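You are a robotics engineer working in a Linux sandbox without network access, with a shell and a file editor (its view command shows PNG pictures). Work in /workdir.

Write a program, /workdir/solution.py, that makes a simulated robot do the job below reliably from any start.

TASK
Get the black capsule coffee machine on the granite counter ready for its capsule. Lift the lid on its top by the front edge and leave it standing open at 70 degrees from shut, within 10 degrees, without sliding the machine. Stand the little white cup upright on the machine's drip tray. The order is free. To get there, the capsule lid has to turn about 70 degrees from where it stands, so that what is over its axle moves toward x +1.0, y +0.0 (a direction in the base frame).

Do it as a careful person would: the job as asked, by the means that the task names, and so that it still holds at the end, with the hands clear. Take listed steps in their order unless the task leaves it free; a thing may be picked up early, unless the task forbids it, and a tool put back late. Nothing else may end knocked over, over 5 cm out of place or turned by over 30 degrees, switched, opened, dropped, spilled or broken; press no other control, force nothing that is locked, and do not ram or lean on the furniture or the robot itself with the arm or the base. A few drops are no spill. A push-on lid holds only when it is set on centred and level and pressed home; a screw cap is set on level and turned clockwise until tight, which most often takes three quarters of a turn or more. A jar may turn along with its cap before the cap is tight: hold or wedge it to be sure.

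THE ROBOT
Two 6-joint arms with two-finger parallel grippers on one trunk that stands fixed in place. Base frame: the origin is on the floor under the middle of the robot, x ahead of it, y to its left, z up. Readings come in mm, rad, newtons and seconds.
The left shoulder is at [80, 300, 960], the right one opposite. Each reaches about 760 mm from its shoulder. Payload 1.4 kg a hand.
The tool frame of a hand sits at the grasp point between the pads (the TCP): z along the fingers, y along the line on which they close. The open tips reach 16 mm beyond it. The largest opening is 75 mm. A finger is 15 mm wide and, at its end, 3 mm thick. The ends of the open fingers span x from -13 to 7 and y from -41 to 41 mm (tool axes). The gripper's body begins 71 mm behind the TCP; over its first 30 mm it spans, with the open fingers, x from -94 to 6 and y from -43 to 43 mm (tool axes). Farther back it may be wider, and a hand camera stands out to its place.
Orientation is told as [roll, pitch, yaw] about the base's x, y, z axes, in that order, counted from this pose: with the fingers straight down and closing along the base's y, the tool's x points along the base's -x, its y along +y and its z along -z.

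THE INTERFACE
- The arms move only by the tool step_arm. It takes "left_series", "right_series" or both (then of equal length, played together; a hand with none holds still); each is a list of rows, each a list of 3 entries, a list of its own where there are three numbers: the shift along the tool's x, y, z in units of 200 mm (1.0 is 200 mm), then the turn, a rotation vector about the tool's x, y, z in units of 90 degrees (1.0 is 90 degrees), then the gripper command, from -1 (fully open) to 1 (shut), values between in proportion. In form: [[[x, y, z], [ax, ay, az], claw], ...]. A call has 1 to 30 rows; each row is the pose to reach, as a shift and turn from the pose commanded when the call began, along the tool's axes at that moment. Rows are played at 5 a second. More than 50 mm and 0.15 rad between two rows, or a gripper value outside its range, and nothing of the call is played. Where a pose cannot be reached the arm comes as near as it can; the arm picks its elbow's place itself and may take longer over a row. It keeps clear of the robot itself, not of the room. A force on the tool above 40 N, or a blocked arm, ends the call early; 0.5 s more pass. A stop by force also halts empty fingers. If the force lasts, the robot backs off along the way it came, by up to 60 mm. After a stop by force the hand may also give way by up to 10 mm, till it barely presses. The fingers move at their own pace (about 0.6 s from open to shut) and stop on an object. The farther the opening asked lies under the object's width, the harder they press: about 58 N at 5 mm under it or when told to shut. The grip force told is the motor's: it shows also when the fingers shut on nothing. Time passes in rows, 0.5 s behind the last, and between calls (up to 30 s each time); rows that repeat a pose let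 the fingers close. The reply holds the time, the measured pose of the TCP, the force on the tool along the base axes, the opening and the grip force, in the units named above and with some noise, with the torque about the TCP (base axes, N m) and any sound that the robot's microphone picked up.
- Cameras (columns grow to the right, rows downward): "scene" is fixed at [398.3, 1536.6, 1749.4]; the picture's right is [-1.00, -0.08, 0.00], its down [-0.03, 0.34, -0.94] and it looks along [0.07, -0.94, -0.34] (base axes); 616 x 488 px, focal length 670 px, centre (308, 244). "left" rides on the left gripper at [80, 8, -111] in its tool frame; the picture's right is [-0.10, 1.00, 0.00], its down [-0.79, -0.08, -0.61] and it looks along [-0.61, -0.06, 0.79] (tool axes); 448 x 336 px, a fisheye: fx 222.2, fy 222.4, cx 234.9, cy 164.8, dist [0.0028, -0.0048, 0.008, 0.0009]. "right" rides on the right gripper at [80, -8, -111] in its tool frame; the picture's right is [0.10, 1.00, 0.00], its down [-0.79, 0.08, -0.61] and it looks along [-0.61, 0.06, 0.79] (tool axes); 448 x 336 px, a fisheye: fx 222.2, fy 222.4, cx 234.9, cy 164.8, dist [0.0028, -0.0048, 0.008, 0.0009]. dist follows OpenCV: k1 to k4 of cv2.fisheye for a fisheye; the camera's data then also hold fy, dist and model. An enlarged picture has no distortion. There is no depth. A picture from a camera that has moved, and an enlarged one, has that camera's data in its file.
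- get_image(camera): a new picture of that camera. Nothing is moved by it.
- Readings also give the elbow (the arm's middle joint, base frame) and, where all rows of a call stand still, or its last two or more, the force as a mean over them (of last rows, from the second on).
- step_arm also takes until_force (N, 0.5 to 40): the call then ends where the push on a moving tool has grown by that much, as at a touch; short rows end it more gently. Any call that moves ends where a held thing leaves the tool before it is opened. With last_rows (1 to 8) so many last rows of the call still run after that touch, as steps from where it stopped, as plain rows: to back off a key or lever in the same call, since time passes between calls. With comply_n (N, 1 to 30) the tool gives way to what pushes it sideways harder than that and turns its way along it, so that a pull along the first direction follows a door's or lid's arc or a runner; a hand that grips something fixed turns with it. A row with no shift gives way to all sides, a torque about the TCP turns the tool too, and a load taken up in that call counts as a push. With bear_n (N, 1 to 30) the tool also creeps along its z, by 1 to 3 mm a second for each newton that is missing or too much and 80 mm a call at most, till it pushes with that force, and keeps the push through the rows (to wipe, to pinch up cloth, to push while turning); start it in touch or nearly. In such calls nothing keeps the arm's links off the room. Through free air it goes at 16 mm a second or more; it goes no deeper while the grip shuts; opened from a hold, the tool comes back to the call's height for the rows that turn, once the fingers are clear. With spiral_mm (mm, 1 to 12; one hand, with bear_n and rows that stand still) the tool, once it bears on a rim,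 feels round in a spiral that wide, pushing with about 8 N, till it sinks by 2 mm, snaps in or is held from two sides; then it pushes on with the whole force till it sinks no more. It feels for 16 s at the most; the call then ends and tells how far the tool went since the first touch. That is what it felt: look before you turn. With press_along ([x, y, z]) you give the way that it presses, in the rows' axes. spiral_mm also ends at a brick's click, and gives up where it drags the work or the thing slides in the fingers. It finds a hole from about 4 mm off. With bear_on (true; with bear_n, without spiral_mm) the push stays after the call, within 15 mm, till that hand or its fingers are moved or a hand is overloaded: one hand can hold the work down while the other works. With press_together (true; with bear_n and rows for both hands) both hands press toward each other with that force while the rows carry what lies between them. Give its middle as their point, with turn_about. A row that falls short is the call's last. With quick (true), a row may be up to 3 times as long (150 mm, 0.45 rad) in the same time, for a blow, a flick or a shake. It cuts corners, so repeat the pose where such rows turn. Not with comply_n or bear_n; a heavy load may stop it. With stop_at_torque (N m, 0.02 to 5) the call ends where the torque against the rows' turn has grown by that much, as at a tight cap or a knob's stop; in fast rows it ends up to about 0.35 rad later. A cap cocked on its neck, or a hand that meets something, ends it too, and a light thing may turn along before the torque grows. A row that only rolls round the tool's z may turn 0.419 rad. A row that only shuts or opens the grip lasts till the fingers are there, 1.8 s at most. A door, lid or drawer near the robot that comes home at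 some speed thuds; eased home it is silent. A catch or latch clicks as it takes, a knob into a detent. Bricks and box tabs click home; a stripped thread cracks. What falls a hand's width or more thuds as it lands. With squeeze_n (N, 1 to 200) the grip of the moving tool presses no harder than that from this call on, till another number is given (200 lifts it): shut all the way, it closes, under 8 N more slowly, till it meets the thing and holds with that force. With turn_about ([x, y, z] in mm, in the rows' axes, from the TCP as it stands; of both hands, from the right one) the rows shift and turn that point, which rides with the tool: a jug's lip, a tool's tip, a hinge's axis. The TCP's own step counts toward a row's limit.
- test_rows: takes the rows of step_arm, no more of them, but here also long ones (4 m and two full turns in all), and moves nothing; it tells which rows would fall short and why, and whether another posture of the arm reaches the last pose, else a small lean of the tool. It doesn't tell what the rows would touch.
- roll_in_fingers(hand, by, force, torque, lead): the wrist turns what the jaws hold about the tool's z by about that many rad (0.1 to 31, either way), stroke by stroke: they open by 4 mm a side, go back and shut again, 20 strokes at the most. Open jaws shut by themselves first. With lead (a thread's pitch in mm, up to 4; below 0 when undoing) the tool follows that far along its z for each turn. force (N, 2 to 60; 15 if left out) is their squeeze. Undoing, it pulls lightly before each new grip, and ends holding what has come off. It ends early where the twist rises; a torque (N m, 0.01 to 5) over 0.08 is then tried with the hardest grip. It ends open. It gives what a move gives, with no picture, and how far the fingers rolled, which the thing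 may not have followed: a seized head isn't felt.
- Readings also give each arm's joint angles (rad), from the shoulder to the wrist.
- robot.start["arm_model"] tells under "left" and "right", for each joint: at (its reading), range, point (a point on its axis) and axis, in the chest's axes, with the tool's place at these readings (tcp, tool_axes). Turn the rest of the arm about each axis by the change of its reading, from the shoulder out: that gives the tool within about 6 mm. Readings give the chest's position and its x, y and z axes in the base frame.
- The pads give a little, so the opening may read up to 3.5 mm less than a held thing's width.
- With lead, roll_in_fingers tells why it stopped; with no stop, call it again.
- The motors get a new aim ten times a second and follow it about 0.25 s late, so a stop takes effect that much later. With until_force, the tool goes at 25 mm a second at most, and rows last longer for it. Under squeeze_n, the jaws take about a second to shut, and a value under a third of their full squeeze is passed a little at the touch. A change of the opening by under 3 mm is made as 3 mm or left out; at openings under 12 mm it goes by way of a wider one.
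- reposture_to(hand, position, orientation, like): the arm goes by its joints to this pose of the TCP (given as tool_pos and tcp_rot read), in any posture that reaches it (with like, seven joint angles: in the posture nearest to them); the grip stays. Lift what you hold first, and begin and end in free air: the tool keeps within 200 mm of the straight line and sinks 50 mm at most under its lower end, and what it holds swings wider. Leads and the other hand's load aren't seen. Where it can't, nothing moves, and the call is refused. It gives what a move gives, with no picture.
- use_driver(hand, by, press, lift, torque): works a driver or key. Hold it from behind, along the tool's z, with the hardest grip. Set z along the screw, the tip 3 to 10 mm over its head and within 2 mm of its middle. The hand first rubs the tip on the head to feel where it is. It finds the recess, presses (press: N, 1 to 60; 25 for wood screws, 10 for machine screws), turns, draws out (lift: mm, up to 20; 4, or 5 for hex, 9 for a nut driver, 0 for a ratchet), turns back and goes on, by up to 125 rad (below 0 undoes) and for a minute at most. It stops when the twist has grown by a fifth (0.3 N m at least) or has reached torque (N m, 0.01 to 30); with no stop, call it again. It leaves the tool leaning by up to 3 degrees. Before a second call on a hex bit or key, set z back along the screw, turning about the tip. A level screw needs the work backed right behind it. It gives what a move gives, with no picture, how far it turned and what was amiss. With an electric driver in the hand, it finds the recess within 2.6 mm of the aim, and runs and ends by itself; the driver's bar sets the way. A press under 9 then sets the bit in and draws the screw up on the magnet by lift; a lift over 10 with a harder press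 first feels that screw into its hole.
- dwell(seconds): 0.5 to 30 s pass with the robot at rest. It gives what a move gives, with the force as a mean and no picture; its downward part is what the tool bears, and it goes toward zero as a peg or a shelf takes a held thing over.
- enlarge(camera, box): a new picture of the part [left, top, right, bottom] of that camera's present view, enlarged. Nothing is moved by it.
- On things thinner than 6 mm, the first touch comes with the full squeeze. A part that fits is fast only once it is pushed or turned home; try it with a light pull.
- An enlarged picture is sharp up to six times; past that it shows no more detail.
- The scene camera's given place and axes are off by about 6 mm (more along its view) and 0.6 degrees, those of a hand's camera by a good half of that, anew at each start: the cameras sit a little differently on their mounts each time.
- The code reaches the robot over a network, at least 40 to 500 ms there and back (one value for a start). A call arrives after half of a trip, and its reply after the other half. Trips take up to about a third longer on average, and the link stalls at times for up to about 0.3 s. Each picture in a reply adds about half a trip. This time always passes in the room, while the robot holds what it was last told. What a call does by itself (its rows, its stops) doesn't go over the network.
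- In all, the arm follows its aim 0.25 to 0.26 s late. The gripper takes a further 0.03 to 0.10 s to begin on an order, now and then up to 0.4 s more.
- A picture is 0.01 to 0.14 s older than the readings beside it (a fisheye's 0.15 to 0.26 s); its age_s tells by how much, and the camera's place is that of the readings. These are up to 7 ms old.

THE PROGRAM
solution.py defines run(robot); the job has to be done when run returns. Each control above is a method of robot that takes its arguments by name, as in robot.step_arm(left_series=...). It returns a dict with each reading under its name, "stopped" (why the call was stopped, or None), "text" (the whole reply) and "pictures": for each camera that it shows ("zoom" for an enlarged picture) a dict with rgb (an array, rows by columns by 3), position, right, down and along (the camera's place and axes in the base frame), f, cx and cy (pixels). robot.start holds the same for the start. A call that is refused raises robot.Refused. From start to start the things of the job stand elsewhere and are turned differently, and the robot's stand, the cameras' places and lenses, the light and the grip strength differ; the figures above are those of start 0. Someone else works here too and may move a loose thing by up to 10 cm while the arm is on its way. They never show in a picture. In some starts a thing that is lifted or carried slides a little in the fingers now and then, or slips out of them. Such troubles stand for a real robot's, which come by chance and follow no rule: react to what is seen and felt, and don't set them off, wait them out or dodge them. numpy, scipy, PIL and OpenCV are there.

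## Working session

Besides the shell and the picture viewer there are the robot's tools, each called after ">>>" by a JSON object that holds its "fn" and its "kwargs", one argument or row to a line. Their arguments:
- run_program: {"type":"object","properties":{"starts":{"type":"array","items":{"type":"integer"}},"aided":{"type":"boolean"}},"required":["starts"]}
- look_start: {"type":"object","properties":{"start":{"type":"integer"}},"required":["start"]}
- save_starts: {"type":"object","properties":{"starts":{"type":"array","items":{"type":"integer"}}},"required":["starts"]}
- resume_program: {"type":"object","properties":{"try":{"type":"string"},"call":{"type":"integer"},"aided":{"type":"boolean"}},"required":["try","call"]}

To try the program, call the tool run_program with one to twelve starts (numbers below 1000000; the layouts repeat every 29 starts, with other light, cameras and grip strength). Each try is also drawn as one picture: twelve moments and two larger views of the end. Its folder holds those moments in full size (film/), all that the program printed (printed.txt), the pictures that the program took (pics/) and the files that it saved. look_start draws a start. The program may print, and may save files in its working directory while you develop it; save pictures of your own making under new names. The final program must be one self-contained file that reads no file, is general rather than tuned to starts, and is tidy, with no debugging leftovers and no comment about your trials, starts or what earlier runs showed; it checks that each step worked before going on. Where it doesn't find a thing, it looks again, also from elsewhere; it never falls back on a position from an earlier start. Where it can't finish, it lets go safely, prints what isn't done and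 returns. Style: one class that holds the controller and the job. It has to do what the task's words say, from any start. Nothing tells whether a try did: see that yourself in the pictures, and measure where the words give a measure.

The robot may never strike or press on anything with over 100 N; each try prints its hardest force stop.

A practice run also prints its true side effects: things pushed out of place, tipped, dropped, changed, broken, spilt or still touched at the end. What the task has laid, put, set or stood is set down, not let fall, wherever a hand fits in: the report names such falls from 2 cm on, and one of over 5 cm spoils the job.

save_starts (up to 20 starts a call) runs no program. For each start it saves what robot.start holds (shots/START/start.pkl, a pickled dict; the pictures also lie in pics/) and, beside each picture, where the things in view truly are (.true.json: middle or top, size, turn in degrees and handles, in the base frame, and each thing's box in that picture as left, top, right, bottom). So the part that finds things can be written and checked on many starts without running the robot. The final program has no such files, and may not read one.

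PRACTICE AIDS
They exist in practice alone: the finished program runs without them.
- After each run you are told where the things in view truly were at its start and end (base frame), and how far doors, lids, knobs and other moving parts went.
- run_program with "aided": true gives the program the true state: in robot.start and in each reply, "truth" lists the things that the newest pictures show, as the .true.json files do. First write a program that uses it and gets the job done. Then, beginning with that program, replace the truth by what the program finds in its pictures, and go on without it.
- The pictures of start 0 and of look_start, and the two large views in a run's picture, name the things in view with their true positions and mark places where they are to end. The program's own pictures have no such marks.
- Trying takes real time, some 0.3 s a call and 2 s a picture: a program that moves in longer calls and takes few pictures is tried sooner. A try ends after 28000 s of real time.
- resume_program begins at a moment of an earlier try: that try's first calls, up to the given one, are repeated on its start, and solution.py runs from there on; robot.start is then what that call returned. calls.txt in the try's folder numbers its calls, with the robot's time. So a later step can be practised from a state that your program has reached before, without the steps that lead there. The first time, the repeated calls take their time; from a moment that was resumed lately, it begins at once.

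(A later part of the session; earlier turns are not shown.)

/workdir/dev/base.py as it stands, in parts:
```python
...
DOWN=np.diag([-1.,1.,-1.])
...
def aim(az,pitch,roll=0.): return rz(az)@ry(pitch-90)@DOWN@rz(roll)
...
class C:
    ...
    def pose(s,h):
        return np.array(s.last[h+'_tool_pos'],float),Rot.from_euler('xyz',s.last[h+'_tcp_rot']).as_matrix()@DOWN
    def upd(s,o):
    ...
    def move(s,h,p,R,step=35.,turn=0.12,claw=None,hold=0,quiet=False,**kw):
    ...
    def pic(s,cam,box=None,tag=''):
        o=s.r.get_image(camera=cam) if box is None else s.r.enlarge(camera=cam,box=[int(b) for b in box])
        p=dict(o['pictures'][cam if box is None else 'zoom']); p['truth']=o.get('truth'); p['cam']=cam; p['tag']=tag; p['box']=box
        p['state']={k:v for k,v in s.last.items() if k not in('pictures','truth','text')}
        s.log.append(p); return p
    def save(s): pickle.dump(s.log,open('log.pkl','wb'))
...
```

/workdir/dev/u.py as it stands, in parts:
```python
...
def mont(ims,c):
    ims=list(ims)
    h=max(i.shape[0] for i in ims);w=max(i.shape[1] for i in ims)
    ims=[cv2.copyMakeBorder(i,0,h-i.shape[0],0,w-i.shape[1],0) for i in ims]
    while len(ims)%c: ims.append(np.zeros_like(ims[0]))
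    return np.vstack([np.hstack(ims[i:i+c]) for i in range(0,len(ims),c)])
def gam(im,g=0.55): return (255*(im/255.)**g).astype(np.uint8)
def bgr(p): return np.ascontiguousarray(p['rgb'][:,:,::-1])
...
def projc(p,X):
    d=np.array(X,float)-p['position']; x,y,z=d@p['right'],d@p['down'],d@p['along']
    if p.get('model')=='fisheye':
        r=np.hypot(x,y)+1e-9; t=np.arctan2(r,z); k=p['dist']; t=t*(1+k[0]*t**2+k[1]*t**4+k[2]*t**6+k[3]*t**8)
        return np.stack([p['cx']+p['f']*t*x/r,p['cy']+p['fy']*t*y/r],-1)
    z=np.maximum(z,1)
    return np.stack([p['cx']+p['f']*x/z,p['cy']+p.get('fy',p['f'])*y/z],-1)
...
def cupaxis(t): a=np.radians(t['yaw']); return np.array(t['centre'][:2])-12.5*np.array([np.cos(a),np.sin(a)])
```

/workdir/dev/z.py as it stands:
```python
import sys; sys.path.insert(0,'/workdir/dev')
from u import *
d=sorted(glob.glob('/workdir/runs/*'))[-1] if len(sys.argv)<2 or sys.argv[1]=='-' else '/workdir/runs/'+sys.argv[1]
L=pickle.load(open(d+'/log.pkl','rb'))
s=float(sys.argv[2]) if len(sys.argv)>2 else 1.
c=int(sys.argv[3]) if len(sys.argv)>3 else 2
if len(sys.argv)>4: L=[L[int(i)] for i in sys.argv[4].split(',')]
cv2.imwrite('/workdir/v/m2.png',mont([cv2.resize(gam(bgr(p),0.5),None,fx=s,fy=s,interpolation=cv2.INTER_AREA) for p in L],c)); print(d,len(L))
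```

>>> {"fn": "run_program", "kwargs": {
  "starts": [1],
  "aided": true
}}

```text
start 1: the program ran to its end; ended at 32 s after 28 calls; force stops 0; side effects: espresso is still touched; espresso lid is still touched; picture: runs/022_start1/film.png
truly, at the start (base frame, mm): capsule lid middle [608.0, 100.0, 1139.0], turned to -0.0 degrees (shut 0.0, open 75.0); espresso cup middle [536.0, -39.0, 944.0], turned -93.0 degrees; coffee machine drip tray top [557.0, 100.0, 932.0], turned -90.0 degrees; detergent drawer middle [545.0, -315.0, 795.0], slid to 0.0 (shut 0.0, open 150.0); washer program dial middle [476.0, -492.0, 805.0], turned to -0.0 degrees (shut 0.0, open 310.0); washer hot wash button middle [484.0, -602.0, 772.0], slid to -0.0 (shut 0.0, open 2.0); capsule coffee machine middle [667.0, 100.0, 1017.0], turned -90.0 degrees; washer fast spin button middle [484.0, -650.0, 772.0], slid to -0.0 (shut 0.0, open 2.0); utensil drawer middle [694.0, 25.0, 784.0], slid to 0.0 (shut 0.0, open 440.0); washer extra rinse button middle [484.0, -698.0, 772.0], slid to -0.0 (shut 0.0, open 2.0); water tank middle [780.0, 100.0, 1012.0], turned -90.0 degrees
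truly, at the end (base frame, mm): capsule lid middle [609.0, 100.0, 1144.0], turned to 5.1 degrees (shut 0.0, open 75.0); espresso cup middle [536.0, -39.0, 944.0], turned -93.0 degrees; coffee machine drip tray top [557.0, 100.0, 932.0], turned -90.0 degrees; capsule coffee machine middle [667.0, 100.0, 1017.0], turned -90.0 degrees; detergent drawer middle [545.0, -315.0, 795.0], slid to 0.0 (shut 0.0, open 150.0); washer program dial middle [476.0, -492.0, 805.0], turned to -0.0 degrees (shut 0.0, open 310.0); water tank middle [780.0, 100.0, 1012.0], turned -90.0 degrees; washer hot wash button middle [484.0, -602.0, 772.0], slid to -0.0 (shut 0.0, open 2.0); coffee machine cord middle [854.0, 21.0, 949.0]; washer fast spin button middle [484.0, -650.0, 772.0], slid to -0.0 (shut 0.0, open 2.0); juicer speed dial middle [938.0, 98.0, 1020.0], turned to 0.0 degrees (shut 0.0, open 100.0); utensil drawer middle [694.0, 25.0, 784.0], slid to 0.0 (shut 0.0, open 440.0); washer extra rinse button middle [484.0, -698.0, 772.0], slid to -0.0 (shut 0.0, open 2.0); juicer locking arm middle [1010.0, 101.0, 1186.0], turned to 0.0 degrees (shut 0.0, open 70.0)
truly, parts that move: capsule lid turns from 0 (shut) to 75 (open) degrees: -0 at the start, -0 to 5.1 on the way, 5.1 at the end; detergent drawer slides from 0 (shut) to 150 (open) mm: 0 at the start, 0 to 0 on the way, 0 at the end; washer program dial turns from 0 (shut) to 310 (open) degrees: -0 at the start, -0 to -0 on the way, -0 at the end; washer hot wash button slides from 0 (shut) to 2 (open) mm: -0 at the start, -0 to -0 on the way, -0 at the end; washer fast spin button slides from 0 (shut) to 2 (open) mm: -0 at the start, -0 to -0 on the way, -0 at the end; utensil drawer slides from 0 (shut) to 440 (open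) mm: 0 at the start, 0 to 0 on the way, 0 at the end; washer extra rinse button slides from 0 (shut) to 2 (open) mm: -0 at the start, -0 to -0 on the way, -0 at the end; juicer speed dial turns from 0 (shut) to 100 (open) degrees: 0 at the start, 0 to 0 on the way, 0 at the end
left settle [ 504.   93. 1175.] [[1.0, -2.3, -0.1], [-0.8, 0.4, -1.1]] [ 0.1 -0.1  0.3] [-3.4, 2.3, -3.7]
left settle [ 561.   93. 1160.] [[2.9, 0.4, -0.9], [-0.1, 0.4, -0.7]] [ 0.2 -0.2 -0.2] [-4.6, 1.3, -3.9]
down [ 560.7   93.5 1120.8] cmd [ 560.    96.4 1115.1] 38.5 [6.2, -5.0, 7.3] 45.0 0.1 -0.0 [667.0, 100.0, 1017.0]
down [ 560.8   92.3 1120.1] cmd [ 560.    96.4 1101.1] 36.7 [0.1, -1.2, 7.5] 44.9 0.1 -0.0 [667.0, 100.0, 1017.0]
fwd [ 560.9   92.2 1120. ] cmd [ 563.    96.4 1101.1] 36.7 [-5.3, 1.9, -1.9] 44.9 0.0 -0.0 [667.0, 100.0, 1017.0]
fwd [ 561.6   90.2 1119.9] cmd [ 566.    96.4 1101.1] 37.0 [-8.1, 2.4, -1.5] 45.0 0.1 -0.0 [667.0, 100.0, 1017.0]
open 54 [ 561.5   89.4 1120. ] cmd [ 563.2   96.4 1097.6] 36.1 [-5.9, 0.9, -1.1] 54.0 0.1 -0.0 [667.0, 100.0, 1017.0]
open 58 [ 561.5   89.7 1119.8] cmd [ 561.9   96.4 1096.1] 35.9 [-6.2, 1.9, -0.3] 57.9 0.0 -0.0 [667.0, 100.0, 1017.0]
open 62 [ 561.    89.4 1119.4] cmd [ 561.3   96.4 1095.2] 35.7 [-6.6, 2.0, -0.8] 60.1 0.1 0.1 [667.0, 100.0, 1017.0]
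open 66 [ 561.1   89.6 1119.5] cmd [ 559.4   96.4 1092.9] 35.1 [-4.3, 0.9, -0.5] 65.9 0.0 2.5 [667.0, 100.0, 1017.0]
open 70 [ 561.3   89.7 1119.7] cmd [ 558.3   96.5 1091.5] 34.7 [-2.5, -0.6, 2.2] 69.5 0.0 3.5 [667.0, 100.0, 1017.0]
open 75 [ 561.3   89.9 1119.6] cmd [ 556.9   96.5 1089.7] 34.3 [-2.8, -0.1, 2.6] 74.1 0.0 5.1 [667.0, 100.0, 1017.0]
```

```bash
cd /workdir; python3 dev/z.py - 1 2
```

```text
/workdir/runs/022_start1 2
```

View /workdir/v/m2.png

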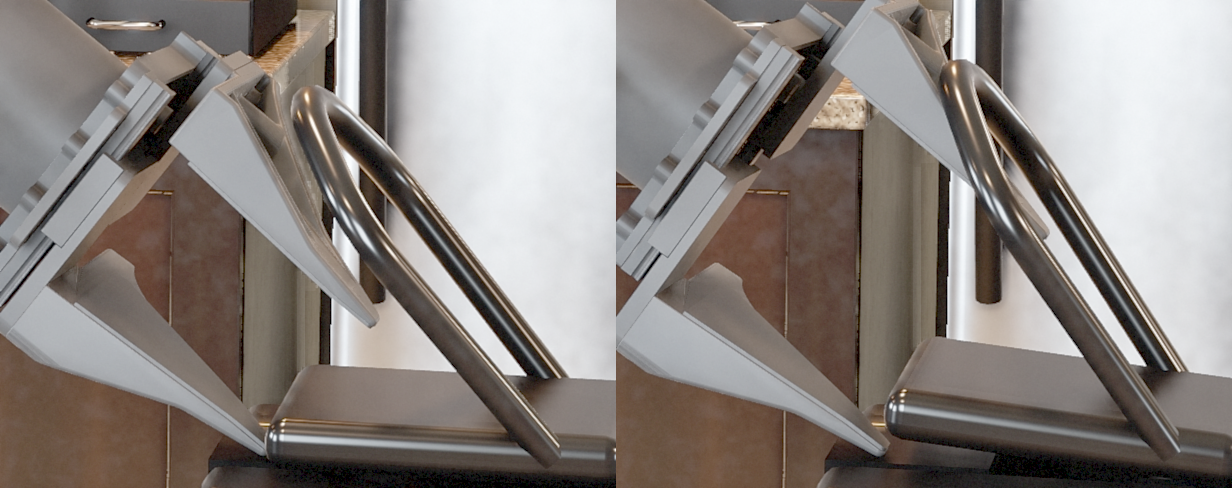

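```bash
cd /workdir
python3 - <<'E'
import sys; sys.path.insert(0,'dev')
from u import *
for s in range(29):
    T={}
    for f in glob.glob(f'shots/{s}/pics/*.true.json'):
        for t in json.load(open(f))['things']: T[t['name']]=t
    S=pickle.load(open(f'shots/{s}/start.pkl','rb'))
    m=T.get('capsule coffee machine'); c=T.get('espresso cup')
    if not c: print(s,'no cup',m and m['centre']); continue
    a=cupaxis(c); y0=m['centre'][1]
    print(s,'y0',y0,'cup',a.round(),'yaw',c['yaw'],'to machine side',round(y0-60-a[1]),'to capsule',round(np.hypot(*(a-[670,y0-300]))),'hand x',round(S['left_tool_pos'][0]),round(S['right_tool_pos'][0]))
E
```

```text
0 y0 100.0 cup [ 522. -213.] yaw -179.0 to machine side 253 to capsule 148 hand x 397 398
1 y0 100.0 cup [537. -27.] yaw -93.0 to machine side 67 to capsule 219 hand x 397 397
2 y0 100.0 cup [ 514. -196.] yaw -130.0 to machine side 236 to capsule 156 hand x 397 307
3 y0 100.0 cup [561. -76.] yaw -92.0 to machine side 116 to capsule 165 hand x 397 400
4 y0 100.0 cup [593. -40.] yaw -58.0 to machine side 80 to capsule 177 hand x 394 401
5 y0 100.0 cup [ 547. -179.] yaw -87.0 to machine side 219 to capsule 125 hand x 396 394
6 y0 200.0 cup [512. -79.] yaw -37.0 to machine side 219 to capsule 159 hand x 399 398
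7 y0 200.0 cup [504. -68.] yaw -43.0 to machine side 208 to capsule 169 hand x 394 401
8 y0 100.0 cup [517. -37.] yaw 138.0 to machine side 77 to capsule 223 hand x 396 398
9 y0 100.0 cup [557. -65.] yaw 159.0 to machine side 105 to capsule 176 hand x 395 401
10 y0 100.0 cup [536. -46.] yaw -156.0 to machine side 86 to capsule 204 hand x 398 394
11 y0 100.0 cup [ 517. -198.] yaw 131.0 to machine side 238 to capsule 153 hand x 396 400
12 y0 100.0 cup [ 519. -194.] yaw 100.0 to machine side 234 to capsule 151 hand x 400 394
13 y0 100.0 cup [565. -82.] yaw 142.0 to machine side 122 to capsule 158 hand x 397 394
14 y0 100.0 cup [ 515. -253.] yaw 6.0 to machine side 293 to capsule 164 hand x 401 307
15 y0 100.0 cup [589. -70.] yaw -96.0 to machine side 110 to capsule 153 hand x 397 398
16 y0 100.0 cup [ 551. -102.] yaw -104.0 to machine side 142 to capsule 154 hand x 398 398
17 y0 200.0 cup [ 575. -153.] yaw -43.0 to machine side 293 to capsule 109 hand x 399 401
18 y0 150.0 cup [ 537. -169.] yaw -178.0 to machine side 259 to capsule 134 hand x 400 397
19 y0 200.0 cup [ 531. -181.] yaw -142.0 to machine side 321 to capsule 161 hand x 397 397
20 y0 150.0 cup [ 500. -207.] yaw -82.0 to machine side 297 to capsule 179 hand x 398 399
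21 y0 100.0 cup [ 662. -104.] yaw -52.0 to machine side 144 to capsule 96 hand x 398 401
22 y0 200.0 cup [ 506. -158.] yaw -16.0 to machine side 298 to capsule 174 hand x 397 398
23 y0 100.0 cup [553. -45.] yaw -40.0 to machine side 85 to capsule 194 hand x 397 399
24 y0 100.0 cup [612. -72.] yaw 33.0 to machine side 112 to capsule 141 hand x 397 401
25 y0 150.0 cup [ 539. -192.] yaw -136.0 to machine side 282 to capsule 138 hand x 400 400
26 y0 200.0 cup [ 527. -195.] yaw -26.0 to machine side 335 to capsule 172 hand x 398 398
27 y0 100.0 cup [652. -43.] yaw 146.0 to machine side 83 to capsule 158 hand x 396 398
28 y0 100.0 cup [ 520. -236.] yaw 3.0 to machine side 276 to capsule 155 hand x 398 307
```

```bash
cd /workdir; cat > dev/e13.py <<'E'
def run(robot):
    c=C(robot); np.set_printoptions(suppress=True,linewidth=200)
    T={t['name']:t for t in robot.start['truth']}
    y0=T['capsule coffee machine']['centre'][1]
    t=T.get('espresso cup')
    for h in('left','right'):
        p,R=c.pose(h); c.move(h,[min(p[0],370),p[1],1000],DOWN,quiet=True)
    def shot(h,p,R,tag,claw=None):
        c.move(h,p,R,quiet=True,claw=claw,hold=1); o=c.pic(h,tag=tag); return o
    c.move('left',[400,250,1150],aim(-10,45),quiet=True)
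    shot('left',[430,150,1200],aim(0,35),'survey')
    shot('left',[450,y0,1260],aim(0,45),'high')
    R=aim(0,37,-90)
    shot('left',[480,y0,1190],R,'prepop0',claw=0)
    shot('left',[535,y0,1160],R,'prepop1')
    shot('left',[490,y0,1135],aim(0,0,-90),'prelift',claw=1)
    shot('left',[450,y0,1100],aim(0,12,0),'front',claw=-1)
    shot('left',[450,y0,1000],aim(0,12,0),'preplace')
    shot('left',[450,y0-150,1000],aim(0,12,0),'side')
    c.move('left',[400,300,1100],aim(0,45),quiet=True)
    o=shot('right',[480,-180,1130],aim(10,70),'cupsurvey')
    shot('right',[520,-100,1120],aim(20,60),'cupsurvey2')
    if t is None: t=[x for x in o['truth'] if x['name']=='espresso cup'][0]
    a=np.radians(t['yaw']); cup=np.array([t['centre'][0]-12.5*np.cos(a),t['centre'][1]-12.5*np.sin(a),960])
    R=aim(np.degrees(np.arctan2(cup[1]+300,cup[0]-60))-5,38)
    shot('right',cup-R[:,2]*90+[0,0,40],R,'pregrasp0')
    shot('right',cup-R[:,2]*65+[0,0,8],R,'pregrasp1')
    for p in c.log: p['y0']=y0; p['cup']=t; p['arm']=robot.start['arm_model']
    c.save()
E
cat dev/base.py dev/kin.py dev/e13.py > solution.py
```

```text
(no output)
```

>>> {"fn": "run_program", "kwargs": {
  "starts": [4,6,18,27],
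  "aided": true
}}

```text
start 4: the program ran to its end; ended at 32 s after 28 calls; force stops 0; side effects: none; picture: runs/023_start4/film.png
truly, at the start (base frame, mm): capsule lid middle [608.0, 100.0, 1139.0], turned to -0.0 degrees (shut 0.0, open 75.0); espresso cup middle [600.0, -51.0, 944.0], turned -58.0 degrees; coffee machine drip tray top [557.0, 100.0, 932.0], turned -90.0 degrees; detergent drawer middle [545.0, -315.0, 795.0], slid to 0.0 (shut 0.0, open 150.0); washer program dial middle [476.0, -492.0, 805.0], turned to -0.0 degrees (shut 0.0, open 310.0); mild roast capsule middle [670.0, -200.0, 928.0], turned 0.0 degrees; washer hot wash button middle [484.0, -602.0, 772.0], slid to -0.0 (shut 0.0, open 2.0); capsule coffee machine middle [667.0, 100.0, 1017.0], turned -90.0 degrees; washer fast spin button middle [484.0, -650.0, 772.0], slid to -0.0 (shut 0.0, open 2.0); utensil drawer middle [694.0, 25.0, 784.0], slid to 0.0 (shut 0.0, open 440.0); washer extra rinse button middle [484.0, -698.0, 772.0], slid to -0.0 (shut 0.0, open 2.0)
truly, at the end (base frame, mm): capsule lid middle [608.0, 100.0, 1139.0], turned to -0.0 degrees (shut 0.0, open 75.0); espresso cup middle [600.0, -51.0, 944.0], turned -58.0 degrees; coffee machine drip tray top [557.0, 100.0, 932.0], turned -90.0 degrees; detergent drawer middle [545.0, -315.0, 795.0], slid to 0.0 (shut 0.0, open 150.0); mild roast capsule middle [670.0, -200.0, 928.0], turned 0.0 degrees; espresso button middle [541.0, 136.0, 1102.0], slid to -0.0 (shut 0.0, open 2.0); long coffee button middle [541.0, 64.0, 1102.0], slid to -0.0 (shut 0.0, open 2.0); utensil drawer middle [694.0, 25.0, 784.0], slid to 0.0 (shut 0.0, open 440.0); capsule coffee machine middle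 [667.0, 100.0, 1017.0], turned -90.0 degrees; water tank middle [780.0, 100.0, 1012.0], turned -90.0 degrees; coffee machine plug middle [872.0, -150.0, 930.0], turned 95.0 degrees; foil drawer middle [694.0, 25.0, 625.0], slid to 0.0 (shut 0.0, open 440.0)
truly, parts that move: capsule lid turns from 0 (shut) to 75 (open) degrees: -0 at the start, -0 to -0 on the way, -0 at the end; detergent drawer slides from 0 (shut) to 150 (open) mm: 0 at the start, 0 to 0 on the way, 0 at the end; washer program dial turns from 0 (shut) to 310 (open) degrees: -0 at the start, -0 to -0 on the way, -0 at the end; washer hot wash button slides from 0 (shut) to 2 (open) mm: -0 at the start, -0 to -0 on the way, -0 at the end; washer fast spin button slides from 0 (shut) to 2 (open) mm: -0 at the start, -0 to -0 on the way, -0 at the end; utensil drawer slides from 0 (shut) to 440 (open) mm: 0 at the start, 0 to 0 on the way, 0 at the end; washer extra rinse button slides from 0 (shut) to 2 (open) mm: -0 at the start, -0 to -0 on the way, -0 at the end; espresso button slides from 0 (shut) to 2 (open) mm: -0 at the start, -0 to -0 on the way, -0 at the end
  TEXT ['left hand out of reach, approached as far as the arm can: row 2 (row 2: joint 4 at its end (1 is at the shoulder); short by 22.0 mm and 0.052 rad)']
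  TEXT ['right hand out of reach, approached as far as the arm can: row 2 (row 2: joint 4 at its end (1 is at the shoulder); short by 10.0 mm and 0.017 rad)']

start 6: the program ran to its end; ended at 31 s after 28 calls; force stops 0; side effects: espresso long was pressed out of turn; picture: runs/023_start6/film.png
truly, at the start (base frame, mm): capsule lid middle [608.0, 200.0, 1139.0], turned to -0.0 degrees (shut 0.0, open 75.0); espresso cup middle [522.0, -87.0, 944.0], turned -37.0 degrees; coffee machine drip tray top [557.0, 200.0, 932.0], turned -90.0 degrees; washer program dial middle [476.0, -392.0, 805.0], turned to -0.0 degrees (shut 0.0, open 310.0); detergent drawer middle [545.0, -215.0, 795.0], slid to 0.0 (shut 0.0, open 150.0); washer hot wash button middle [484.0, -502.0, 772.0], slid to -0.0 (shut 0.0, open 2.0); washer fast spin button middle [484.0, -550.0, 772.0], slid to -0.0 (shut 0.0, open 2.0); capsule coffee machine middle [667.0, 200.0, 1017.0], turned -90.0 degrees; washer extra rinse button middle [484.0, -598.0, 772.0], slid to -0.0 (shut 0.0, open 2.0); mild roast capsule middle [670.0, -100.0, 928.0], turned 0.0 degrees; utensil drawer middle [694.0, 125.0, 784.0], slid to 0.0 (shut 0.0, open 440.0); washer power button middle [484.0, -662.0, 830.0], slid to -0.0 (shut 0.0, open 2.0); washer start button middle [484.0, -662.0, 785.0], slid to -0.0 (shut 0.0, open 2.0); water tank middle [780.0, 200.0, 1012.0], turned -90.0 degrees; foil drawer middle [694.0, 125.0, 625.0], slid to 0.0 (shut 0.0, open 440.0); washer door middle [483.0, -407.0, 475.0], turned to 0.0 degrees (shut 0.0, open 120.0)
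truly, at the end (base frame, mm): capsule lid middle [608.0, 200.0, 1139.0], turned to -0.0 degrees (shut 0.0, open 75.0); espresso cup middle [522.0, -87.0, 944.0], turned -37.0 degrees; coffee machine drip tray top [558.0, 199.0, 932.0], turned -90.0 degrees; espresso button middle [542.0, 235.0, 1102.0], slid to -0.0 (shut 0.0, open 2.0); long coffee button middle [542.0, 163.0, 1102.0], slid to -0.0 (shut 0.0, open 2.0); detergent drawer middle [545.0, -215.0, 795.0], slid to 0.0 (shut 0.0, open 150.0); washer program dial middle [476.0, -392.0, 805.0], turned to -0.0 degrees (shut 0.0, open 310.0); capsule coffee machine middle [667.0, 200.0, 1017.0], turned -90.0 degrees; mild roast capsule middle [670.0, -100.0, 928.0], turned 0.0 degrees; washer hot wash button middle [484.0, -502.0, 772.0], slid to -0.0 (shut 0.0, open 2.0); water tank middle [781.0, 200.0, 1012.0], turned -90.0 degrees; washer fast spin button middle [484.0, -550.0, 772.0], slid to -0.0 (shut 0.0, open 2.0); utensil drawer middle [694.0, 125.0, 784.0], slid to 0.0 (shut 0.0, open 440.0)
truly, parts that move: capsule lid turns from 0 (shut) to 75 (open) degrees: -0 at the start, -0 to -0 on the way, -0 at the end; washer program dial turns from 0 (shut) to 310 (open) degrees: -0 at the start, -0 to -0 on the way, -0 at the end; detergent drawer slides from 0 (shut) to 150 (open) mm: 0 at the start, 0 to 0 on the way, 0 at the end; washer hot wash button slides from 0 (shut) to 2 (open) mm: -0 at the start, -0 to -0 on the way, -0 at the end; washer fast spin button slides from 0 (shut) to 2 (open) mm: -0 at the start, -0 to -0 on the way, -0 at the end; washer extra rinse button slides from 0 (shut) to 2 (open) mm: -0 at the start, -0 to -0 on the way, -0 at the end; utensil drawer slides from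 0 (shut) to 440 (open) mm: 0 at the start, 0 to 0 on the way, 0 at the end; washer power button slides from 0 (shut) to 2 (open) mm: -0 at the start, -0 to -0 on the way, -0 at the end
  TEXT ['left hand out of reach, approached as far as the arm can: row 2 (row 2: joint 4 at its end (1 is at the shoulder); short by 14.0 mm and 0.035 rad)']
  TEXT ['heard: click']
  TEXT ['right hand out of reach, approached as far as the arm can: row 2 (row 2: joint 4 at its end (1 is at the shoulder); short by 12.0 mm and 0.017 rad)']

start 18: the program ran to its end; ended at 31 s after 28 calls; force stops 0; side effects: none; picture: runs/023_start18/film.png
truly, at the start (base frame, mm): capsule lid middle [608.0, 150.0, 1139.0], turned to -0.0 degrees (shut 0.0, open 75.0); espresso cup middle [525.0, -169.0, 944.0], turned -178.0 degrees; coffee machine drip tray top [557.0, 150.0, 932.0], turned -90.0 degrees; detergent drawer middle [545.0, -265.0, 795.0], slid to 0.0 (shut 0.0, open 150.0); washer program dial middle [476.0, -442.0, 805.0], turned to -0.0 degrees (shut 0.0, open 310.0); washer hot wash button middle [484.0, -552.0, 772.0], slid to -0.0 (shut 0.0, open 2.0); mild roast capsule middle [670.0, -150.0, 928.0], turned 0.0 degrees; capsule coffee machine middle [667.0, 150.0, 1017.0], turned -90.0 degrees; washer fast spin button middle [484.0, -600.0, 772.0], slid to -0.0 (shut 0.0, open 2.0); washer extra rinse button middle [484.0, -648.0, 772.0], slid to -0.0 (shut 0.0, open 2.0); utensil drawer middle [694.0, 75.0, 784.0], slid to 0.0 (shut 0.0, open 440.0); water tank middle [780.0, 150.0, 1012.0], turned -90.0 degrees; washer power button middle [484.0, -712.0, 830.0], slid to -0.0 (shut 0.0, open 2.0); washer start button middle [484.0, -712.0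, 785.0], slid to -0.0 (shut 0.0, open 2.0); washer door middle [483.0, -457.0, 475.0], turned to 0.0 degrees (shut 0.0, open 120.0)
truly, at the end (base frame, mm): capsule lid middle [611.0, 149.0, 1139.0], turned to -0.0 degrees (shut 0.0, open 75.0); espresso cup middle [525.0, -169.0, 944.0], turned -178.0 degrees; coffee machine drip tray top [560.0, 149.0, 932.0], turned -90.0 degrees; espresso button middle [544.0, 185.0, 1102.0], slid to -0.0 (shut 0.0, open 2.0); detergent drawer middle [545.0, -265.0, 795.0], slid to 0.0 (shut 0.0, open 150.0); washer program dial middle [476.0, -442.0, 805.0], turned to -0.0 degrees (shut 0.0, open 310.0); long coffee button middle [544.0, 113.0, 1102.0], slid to -0.0 (shut 0.0, open 2.0); capsule coffee machine middle [670.0, 149.0, 1017.0], turned -90.0 degrees; washer hot wash button middle [484.0, -552.0, 772.0], slid to -0.0 (shut 0.0, open 2.0); washer fast spin button middle [484.0, -600.0, 772.0], slid to -0.0 (shut 0.0, open 2.0); water tank middle [783.0, 150.0, 1012.0], turned -90.0 degrees; washer extra rinse button middle [484.0, -648.0, 772.0], slid to -0.0 (shut 0.0, open 2.0); utensil drawer middle [694.0, 75.0, 784.0], slid to 0.0 (shut 0.0, open 440.0)
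truly, parts that move: capsule lid turns from 0 (shut) to 75 (open) degrees: -0 at the start, -0 to -0 on the way, -0 at the end; detergent drawer slides from 0 (shut) to 150 (open) mm: 0 at the start, 0 to 0 on the way, 0 at the end; washer program dial turns from 0 (shut) to 310 (open) degrees: -0 at the start, -0 to -0 on the way, -0 at the end; washer hot wash button slides from 0 (shut) to 2 (open) mm: -0 at the start, -0 to -0 on the way, -0 at the end; washer fast spin button slides from 0 (shut) to 2 (open) mm: -0 at the start, -0 to -0 on the way, -0 at the end; washer extra rinse button slides from 0 (shut) to 2 (open) mm: -0 at the start, -0 to -0 on the way, -0 at the end; utensil drawer slides from 0 (shut) to 440 (open) mm: 0 at the start, 0 to 0 on the way, 0 at the end; washer power button slides from 0 (shut) to 2 (open) mm: -0 at the start, -0 to -0 on the way, -0 at the end
  TEXT ['left hand out of reach, approached as far as the arm can: row 1 (row 1: joint 4 at its end (1 is at the shoulder); short by 4.0 mm and 0.017 rad)']
  TEXT ['right hand out of reach, approached as far as the arm can: row 2 (row 2: joint 4 at its end (1 is at the shoulder); short by 13.0 mm and 0.017 rad)']

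start 27: the program ran to its end; ended at 37 s after 28 calls; force stops 1, the hardest at 40 N; side effects: none; picture: runs/023_start27/film.png
truly, at the start (base frame, mm): capsule lid middle [608.0, 100.0, 1139.0], turned to -0.0 degrees (shut 0.0, open 75.0); espresso cup middle [642.0, -36.0, 944.0], turned 146.0 degrees; coffee machine drip tray top [557.0, 100.0, 932.0], turned -90.0 degrees; detergent drawer middle [545.0, -315.0, 795.0], slid to 0.0 (shut 0.0, open 150.0); washer program dial middle [476.0, -492.0, 805.0], turned to -0.0 degrees (shut 0.0, open 310.0); mild roast capsule middle [670.0, -200.0, 928.0], turned 0.0 degrees; washer hot wash button middle [484.0, -602.0, 772.0], slid to -0.0 (shut 0.0, open 2.0); capsule coffee machine middle [667.0, 100.0, 1017.0], turned -90.0 degrees; washer fast spin button middle [484.0, -650.0, 772.0], slid to -0.0 (shut 0.0, open 2.0); utensil drawer middle [694.0, 25.0, 784.0], slid to 0.0 (shut 0.0, open 440.0); washer extra rinse button middle [484.0, -698.0, 772.0], slid to -0.0 (shut 0.0, open 2.0); water tank middle [780.0, 100.0, 1012.0], turned -90.0 degrees
truly, at the end (base frame, mm): capsule lid middle [608.0, 100.0, 1139.0], turned to -0.0 degrees (shut 0.0, open 75.0); espresso cup middle [588.0, 3.0, 944.0], turned 145.0 degrees; coffee machine drip tray top [557.0, 100.0, 932.0], turned -90.0 degrees; long coffee button middle [541.0, 64.0, 1102.0], slid to -0.0 (shut 0.0, open 2.0); capsule coffee machine middle [667.0, 100.0, 1017.0], turned -90.0 degrees; mild roast capsule middle [670.0, -200.0, 928.0], turned 0.0 degrees; espresso button middle [541.0, 136.0, 1102.0], slid to -0.0 (shut 0.0, open 2.0); water tank middle [780.0, 100.0, 1012.0], turned -90.0 degrees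; utensil drawer middle [694.0, 25.0, 784.0], slid to 0.0 (shut 0.0, open 440.0); coffee machine cord middle [854.0, 21.0, 949.0]; coffee machine plug middle [872.0, -150.0, 930.0], turned 95.0 degrees; detergent drawer middle [545.0, -315.0, 795.0], slid to 0.0 (shut 0.0, open 150.0); juicer speed dial middle [938.0, 98.0, 1020.0], turned to 0.0 degrees (shut 0.0, open 100.0); kettle switch middle [895.0, -323.0, 953.0], turned to 0.0 degrees (shut 0.0, open 14.0); juice jug middle [1027.0, -68.0, 990.0], turned -86.0 degrees
truly, parts that move: capsule lid turns from 0 (shut) to 75 (open) degrees: -0 at the start, -0 to -0 on the way, -0 at the end; detergent drawer slides from 0 (shut) to 150 (open) mm: 0 at the start, 0 to 0 on the way, 0 at the end; washer program dial turns from 0 (shut) to 310 (open) degrees: -0 at the start, -0 to -0 on the way, -0 at the end; washer hot wash button slides from 0 (shut) to 2 (open) mm: -0 at the start, -0 to -0 on the way, -0 at the end; washer fast spin button slides from 0 (shut) to 2 (open) mm: -0 at the start, -0 to -0 on the way, -0 at the end; utensil drawer slides from 0 (shut) to 440 (open) mm: 0 at the start, 0 to 0 on the way, 0 at the end; washer extra rinse button slides from 0 (shut) to 2 (open) mm: -0 at the start, -0 to -0 on the way, -0 at the end; espresso button slides from 0 (shut) to 2 (open) mm: -0 at the start, -0 to -0 on the way, -0 at the end
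  TEXT ['left hand out of reach, approached as far as the arm can: row 2 (row 2: joint 4 at its end (1 is at the shoulder); short by 24.0 mm and 0.052 rad)']
  TEXT ['right hand out of reach, approached as far as the arm can: row 2 (row 2: joint 4 at its end (1 is at the shoulder); short by 11.0 mm and 0.017 rad)']
  TEXT ['stopped in row 5 (right hand): the force on the tool passed its limit at 40 N (the readings are from after the stop); the commanded pose is now the measured one']
STOP stopped in row 5 (right hand): the force on the tool passed its limit at 40 N (the readings are from after the stop); the commanded pose is now the measured one
```

```bash
cd /workdir
python3 - <<'E'
import sys; sys.path.insert(0,'dev')
from u import *
L=pickle.load(open('runs/023_start4/log.pkl','rb'))
ims=[]
for p in L:
    im=bgr(p).copy(); cv2.putText(im,p['tag'],(5,20),0,0.6,(0,255,0),2); ims.append(im)
cv2.imwrite('v/m1.png',mont(ims,4))
print({k:v for k,v in L[0].items() if k not in('rgb','truth','state','arm','cup')})
E
```

```text
{'position': array([ 292.5,  158.2, 1198.5]), 'right': array([0.1, 1. , 0.1]), 'down': array([-0.1, -0.1,  1. ]), 'along': array([ 1. , -0.1,  0. ]), 'f': 222.2, 'cx': 234.9, 'cy': 164.8, 'fy': 222.4, 'dist': array([ 0., -0.,  0.,  0.]), 'model': 'fisheye', 'age_s': 0.252, 'cam': 'left', 'tag': 'survey', 'box': None, 'y0': 100.0}
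```

View /workdir/v/m1.png

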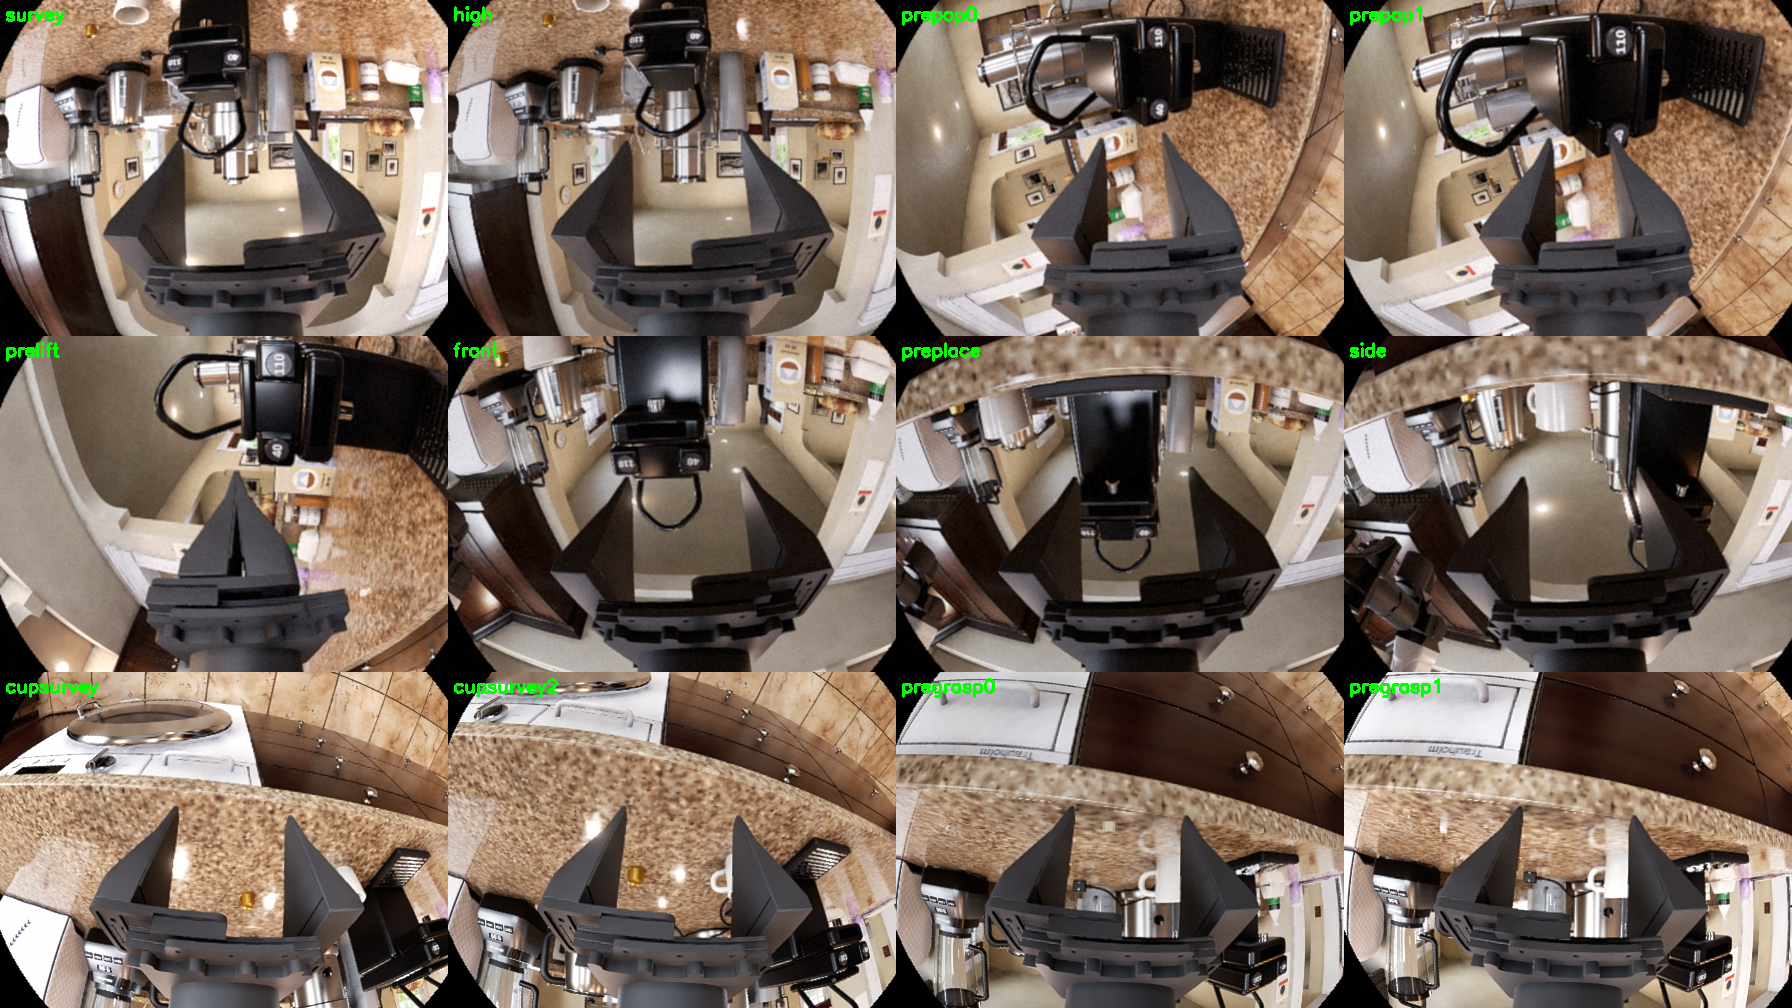

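```bash
cd /workdir; cat > dev/fit0.py <<'E'
import sys; sys.path.insert(0,'/workdir/dev')
from u import *
from scipy.spatial.transform import Rotation as Rot
from scipy.ndimage import map_coordinates
DOWN=np.diag([-1.,1.,-1.])
P0=dict(tx0=505,ty=55,tz=932,tr=3,cx0=612,cx1=730,cy=60,cr=10,hx0=543,hy=55,hz0=1053,hz1=1085,hr=8,rx0=543,ry=60,rz0=1085,rz1=1120,rr=6,
 px0=560,px1=666,py=37,pz0=1122,pz1=1136,pr=5,lr=5.5,l0x=642,l0z=1128,l0y=40,l1x=590,l1z=1190,l1y=40,l2x=570,l2z=1215,l2y=22,l3x=564,l3z=1222)
def model(P,lid=0.):
    g=type('g',(),P); I=np.eye(3); L=[]
    def box(x0,x1,y0,y1,z0,z1,r,R=I,piv=np.zeros(3)):
        c=np.array([x0+x1,y0+y1,z0+z1])/2; L.append((R@(c-piv)+piv,R,np.array([x1-x0,y1-y0,z1-z0])/2-r,r))
    box(g.tx0,828,-g.ty,g.ty,915,g.tz,g.tr); box(g.cx0,g.cx1,-g.cy,g.cy,915,g.hz1,g.cr); box(g.hx0,660,-g.hy,g.hy,g.hz0,g.hz1,g.hr)
    box(g.rx0,g.cx1,-g.ry,g.ry,g.rz0,g.rz1,g.rr)
    R=Rot.from_euler('y',lid,degrees=True).as_matrix(); piv=np.array([662,0,1127.])
    box(g.px0,g.px1,-g.py,g.py,g.pz0,g.pz1,g.pr,R,piv)
    for s in(1,-1):
        Q=np.array([[g.l0x,s*g.l0y,g.l0z],[g.l1x,s*g.l1y,g.l1z],[g.l2x,s*g.l2y,g.l2z],[g.l3x,0,g.l3z]],float); Q=(Q-piv)@R.T+piv
        for a,b in zip(Q,Q[1:]):
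            t=(b-a)/np.linalg.norm(b-a); u=np.cross(t,[1,0,0.3]); u/=np.linalg.norm(u)
            L.append(((a+b)/2,np.c_[t,u,np.cross(t,u)],np.array([np.linalg.norm(b-a)/2,0,0]),g.lr))
    return L
def sdf(parts,X):
    return np.min([np.linalg.norm(np.maximum(np.abs((X-c)@R)-h,0),axis=-1)-r for c,R,h,r in parts],0)
def contour(parts,eye,step=5.,ids=None):
    Xs=[];Ns=[];key=[]
    for pi,(c,R,h,r) in enumerate(parts):
        e=(eye-c)@R
        for k in range(3):
            if h[k]<1: continue
            i,j=(k+1)%3,(k+2)%3
            for si in(1,-1):
                for sj in(1,-1):
                    a=np.zeros(3); a[i]=si*h[i]; a[j]=sj*h[j]; v=(e-a)[[i,j]]; d=np.linalg.norm(v); v/=d
                    for sg in(1,-1):
                        n2=v*r/d+sg*np.sqrt(max(0,1-(r/d)**2))*np.array([-v[1],v[0]])
                        K=(pi,k,si,sj,sg)
                        if ids is None and (n2[0]*si<0 or n2[1]*sj<0): continue
                        if ids is not None and K not in ids: continue
                        m=ids[K] if ids is not None else max(2,int(2*h[k]/step))
                        n=np.zeros(3); n[[i,j]]=n2; X=np.tile(a+r*n,(m,1)); X[:,k]=((np.arange(m)+.5)/m*2-1)*h[k]
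                        Xs.append(X@R.T+c); Ns.append(np.tile(R@n,(m,1))); key.append((K,m))
    return np.vstack(Xs),np.vstack(Ns),dict(key)
def outer(parts,eye,X,N):
    d=X+3*N-eye; d/=np.linalg.norm(d,axis=1)[:,None]; t=np.zeros(len(X)); low=np.full(len(X),1e9)
    for i in range(45):
        s=sdf(parts,eye+d*t[:,None]); low=np.minimum(low,s); t+=np.clip(s,4,200)
    return low>1
def handpose(p):
    h=p['cam']; s=p['state']; return np.array(s[h+'_tool_pos']),Rot.from_euler('xyz',s[h+'_tcp_rot']).as_matrix()@DOWN,s[h+'_width']
def mask(p):
    m=np.zeros(p['rgb'].shape[:2],np.uint8)
    if p['cam']=='scene': return m
    q,R,w=handpose(p)
    H=[[[x,s*(w/2+t),z] for x,t,z in[(-13,0,17),(7,0,17),(-13,4,17),(7,4,17),(-93,0,-45),(7,0,-62),(7,27,-62),(-93,20,-55)]] for s in(1,-1)]
    H.append([[x,y,z] for x in(-100,8) for y in(-50,50) for z in(-62,-110)])
    for h in H:
        h=np.array(h,float); E=np.vstack([np.linspace(a,b,6) for a in h for b in h])
        cv2.fillConvexPoly(m,cv2.convexHull(np.round(np.clip(projc(p,E@R.T+q),-2000,2000)).astype(np.int32)),1)
    if p.get('model')=='fisheye':
        yy,xx=np.mgrid[:m.shape[0],:m.shape[1]]; m[np.hypot(xx-p['cx'],yy-p['cy'])>232]=1
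    m=cv2.dilate(m,np.ones((9,9),np.uint8)); m[[0,1,-2,-1]]=1; m[:,[0,1,-2,-1]]=1
    return m
def lum(p): return np.log(cv2.GaussianBlur(p['rgb'].astype(np.float32).mean(2),(0,0),0.7)+25)
def at(im,uv,order=1): return map_coordinates(im,[uv[...,1]-.5,uv[...,0]-.5],order=order,mode='nearest')
def samples(p,parts,Rm,tm,m):
    eye=(p['position']-tm)@Rm; X,N,ids=contour(parts,eye); ok=outer(parts,eye,X,N)
    uv=projc(p,X@Rm.T+tm); ok&=at(m,uv,0)==0
    return X,N,ids,ok
def imnormal(p,X,N):
    uv=projc(p,X); T=np.cross(N,X-p['position']); T/=np.linalg.norm(T,axis=1)[:,None]
    t=projc(p,X+.5*T)-uv; n=np.c_[-t[:,1],t[:,0]]; n/=np.linalg.norm(n,axis=1)[:,None]
    return uv,n*np.sign(((projc(p,X+.5*N)-uv)*n).sum(1))[:,None]
def coarse(p,parts,Rm,tm,L,m,span=7):
    X,N,_,ok=samples(p,parts,Rm,tm,m*0); X=X[ok]@Rm.T+tm; N=N[ok]@Rm.T; Ls=cv2.GaussianBlur(L,(0,0),1.2)
    uv,n=imnormal(p,X,N); best=(-9,None); e=p['position']
    G=np.radians(np.array([[a,b,c] for a in np.arange(-span,span+.1,.7) for b in np.arange(-span,span+.1,.7) for c in(-3,0,3)]))
    v=X.mean(0)-e; v/=np.linalg.norm(v); a=np.cross(v,[0,0,1]); a/=np.linalg.norm(a)
    Rs=Rot.from_rotvec(G@np.array([a,np.cross(v,a),v])).as_matrix()
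    U=projc(p,np.einsum('kij,nj->kni',Rs,X-e)+e); good=at(m,U,0)==0
    S=(np.clip(at(Ls,U+2.5*n)-at(Ls,U-2.5*n),-.3,.8)*good).sum(1)/(good.sum(1)+20); k=S.argmax()
    return Rs[k]@Rm,Rs[k]@(tm-e)+e,S[k]
def edges(L,uv,n,rng):
    s=np.arange(-rng,rng+.01,.25); U=uv[:,None]+s[None,:,None]*n[:,None]
    g=at(L,U+1.*n[:,None])-at(L,U-1.*n[:,None]); k=(g*np.exp(-.5*(s/rng)**2)).argmax(1); r=np.arange(len(k))
    return s[k],g[r,k]
def refine(p,parts,Rm,tm,L,m,sc=1.):
    for rng in(7,6,5,4,3,3,2,2):
        X,N,ids,ok=samples(p,parts,Rm,tm,m); W=X[ok]@Rm.T+tm; uv,n=imnormal(p,W,N[ok]@Rm.T); d,g=edges(L,uv,n,rng*sc); c=W.mean(0)
        J=np.stack([((projc(p,W+D)-uv)*n).sum(1) for D in [.1*e+0*W for e in np.eye(3)]+[np.cross(e*.001,W-c) for e in np.eye(3)]],1)*10
        x=np.zeros(6)
        for it in range(6):
            w=np.clip(g-.1,0,.6)/(1+((d-J@x)/(sc*max(.6,rng/4)))**2)
            x=np.linalg.solve(J.T@(J*w[:,None])+.02*np.eye(6),J.T@(w*d))
        D=Rot.from_rotvec(x[3:]*.01).as_matrix(); Rm=D@Rm; tm=D@(tm-c)+c+x[:3]
    r=d-J@x
    return Rm,tm,dict(n=len(d),inl=float(((np.abs(r)<1.*sc)&(g>.2)).mean()),ids=ids,ok=ok,pt=uv+d[:,None]*n,nrm=n,g=g,r=r)
def fit(p,P,y0,lid=0.):
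    parts=model(P,lid); L=lum(p); m=mask(p); Rm,tm,s=coarse(p,parts,np.eye(3),np.array([0,y0,0.]),L,m)
    Rm,tm,info=refine(p,parts,Rm,tm,L,m,p['f']/222); info['coarse']=s
    return Rm,tm,info
def show(p,P,Rm,tm,S=2,lid=0):
    parts=model(P,lid); m=mask(p); X,N,_,ok=samples(p,parts,Rm,tm,m)
    im=cv2.resize(gam(bgr(p),.6),None,fx=S,fy=S,interpolation=cv2.INTER_CUBIC)
    for u in projc(p,np.r_[X[ok],[[539,36,1102],[539,-36,1102]]]@Rm.T+tm): cv2.circle(im,tuple(np.round((u*S-.5)*16).astype(int)),18,(0,255,0),-1,cv2.LINE_AA,4)
    cv2.drawContours(im,cv2.findContours(cv2.resize(m,None,fx=S,fy=S),1,2)[0],-1,(255,128,0),1)
    return im
if __name__=='__main__':
    L=pickle.load(open('runs/023_start4/log.pkl','rb')); ims=[]
    for p in L[:7]:
        Rm,tm,i=fit(p,P0,p['y0']); q,R,w=handpose(p)
        print(p['tag'],i['n'],round(i['inl'],2),round(i['coarse'],2),'true-read TCP',(q-tm)@Rm+[0,p['y0'],0]-q,'rot',np.degrees(Rot.from_matrix(Rm.T).as_rotvec()))
        ims.append(show(p,P0,Rm,tm))
    cv2.imwrite('v/m1.png',mont([ims[i] for i in(2,4,5,6)],2))
E
time python3 dev/fit0.py
```

```text
survey 221 0.54 0.32 true-read TCP [-15.8 -15.3  21. ] rot [-3.1 -1.6  2.6]
high 252 0.39 0.21 true-read TCP [ -5.5  -5.5 -17.3] rot [-2.   2.5 -4.3]
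prepop0 322 0.46 0.27 true-read TCP [ -1.4 -14.9  15.4] rot [ 1.  -1.2  0.5]
prepop1 263 0.37 0.23 true-read TCP [-1.7  1.7 14.6] rot [ 3.4 -0.9  2.4]
prelift 198 0.6 0.28 true-read TCP [-20.1   9.3  22.8] rot [-2.3 -1.2 -2. ]
front 172 0.5 0.32 true-read TCP [-18.7   8.2   9.1] rot [-3.  -3.2 -3.4]
preplace 354 0.65 0.37 true-read TCP [-21.9  13.8  15.4] rot [-3.  -0.  -5.8]
real	0m2.808s
user	0m2.500s
sys	0m0.264s
```

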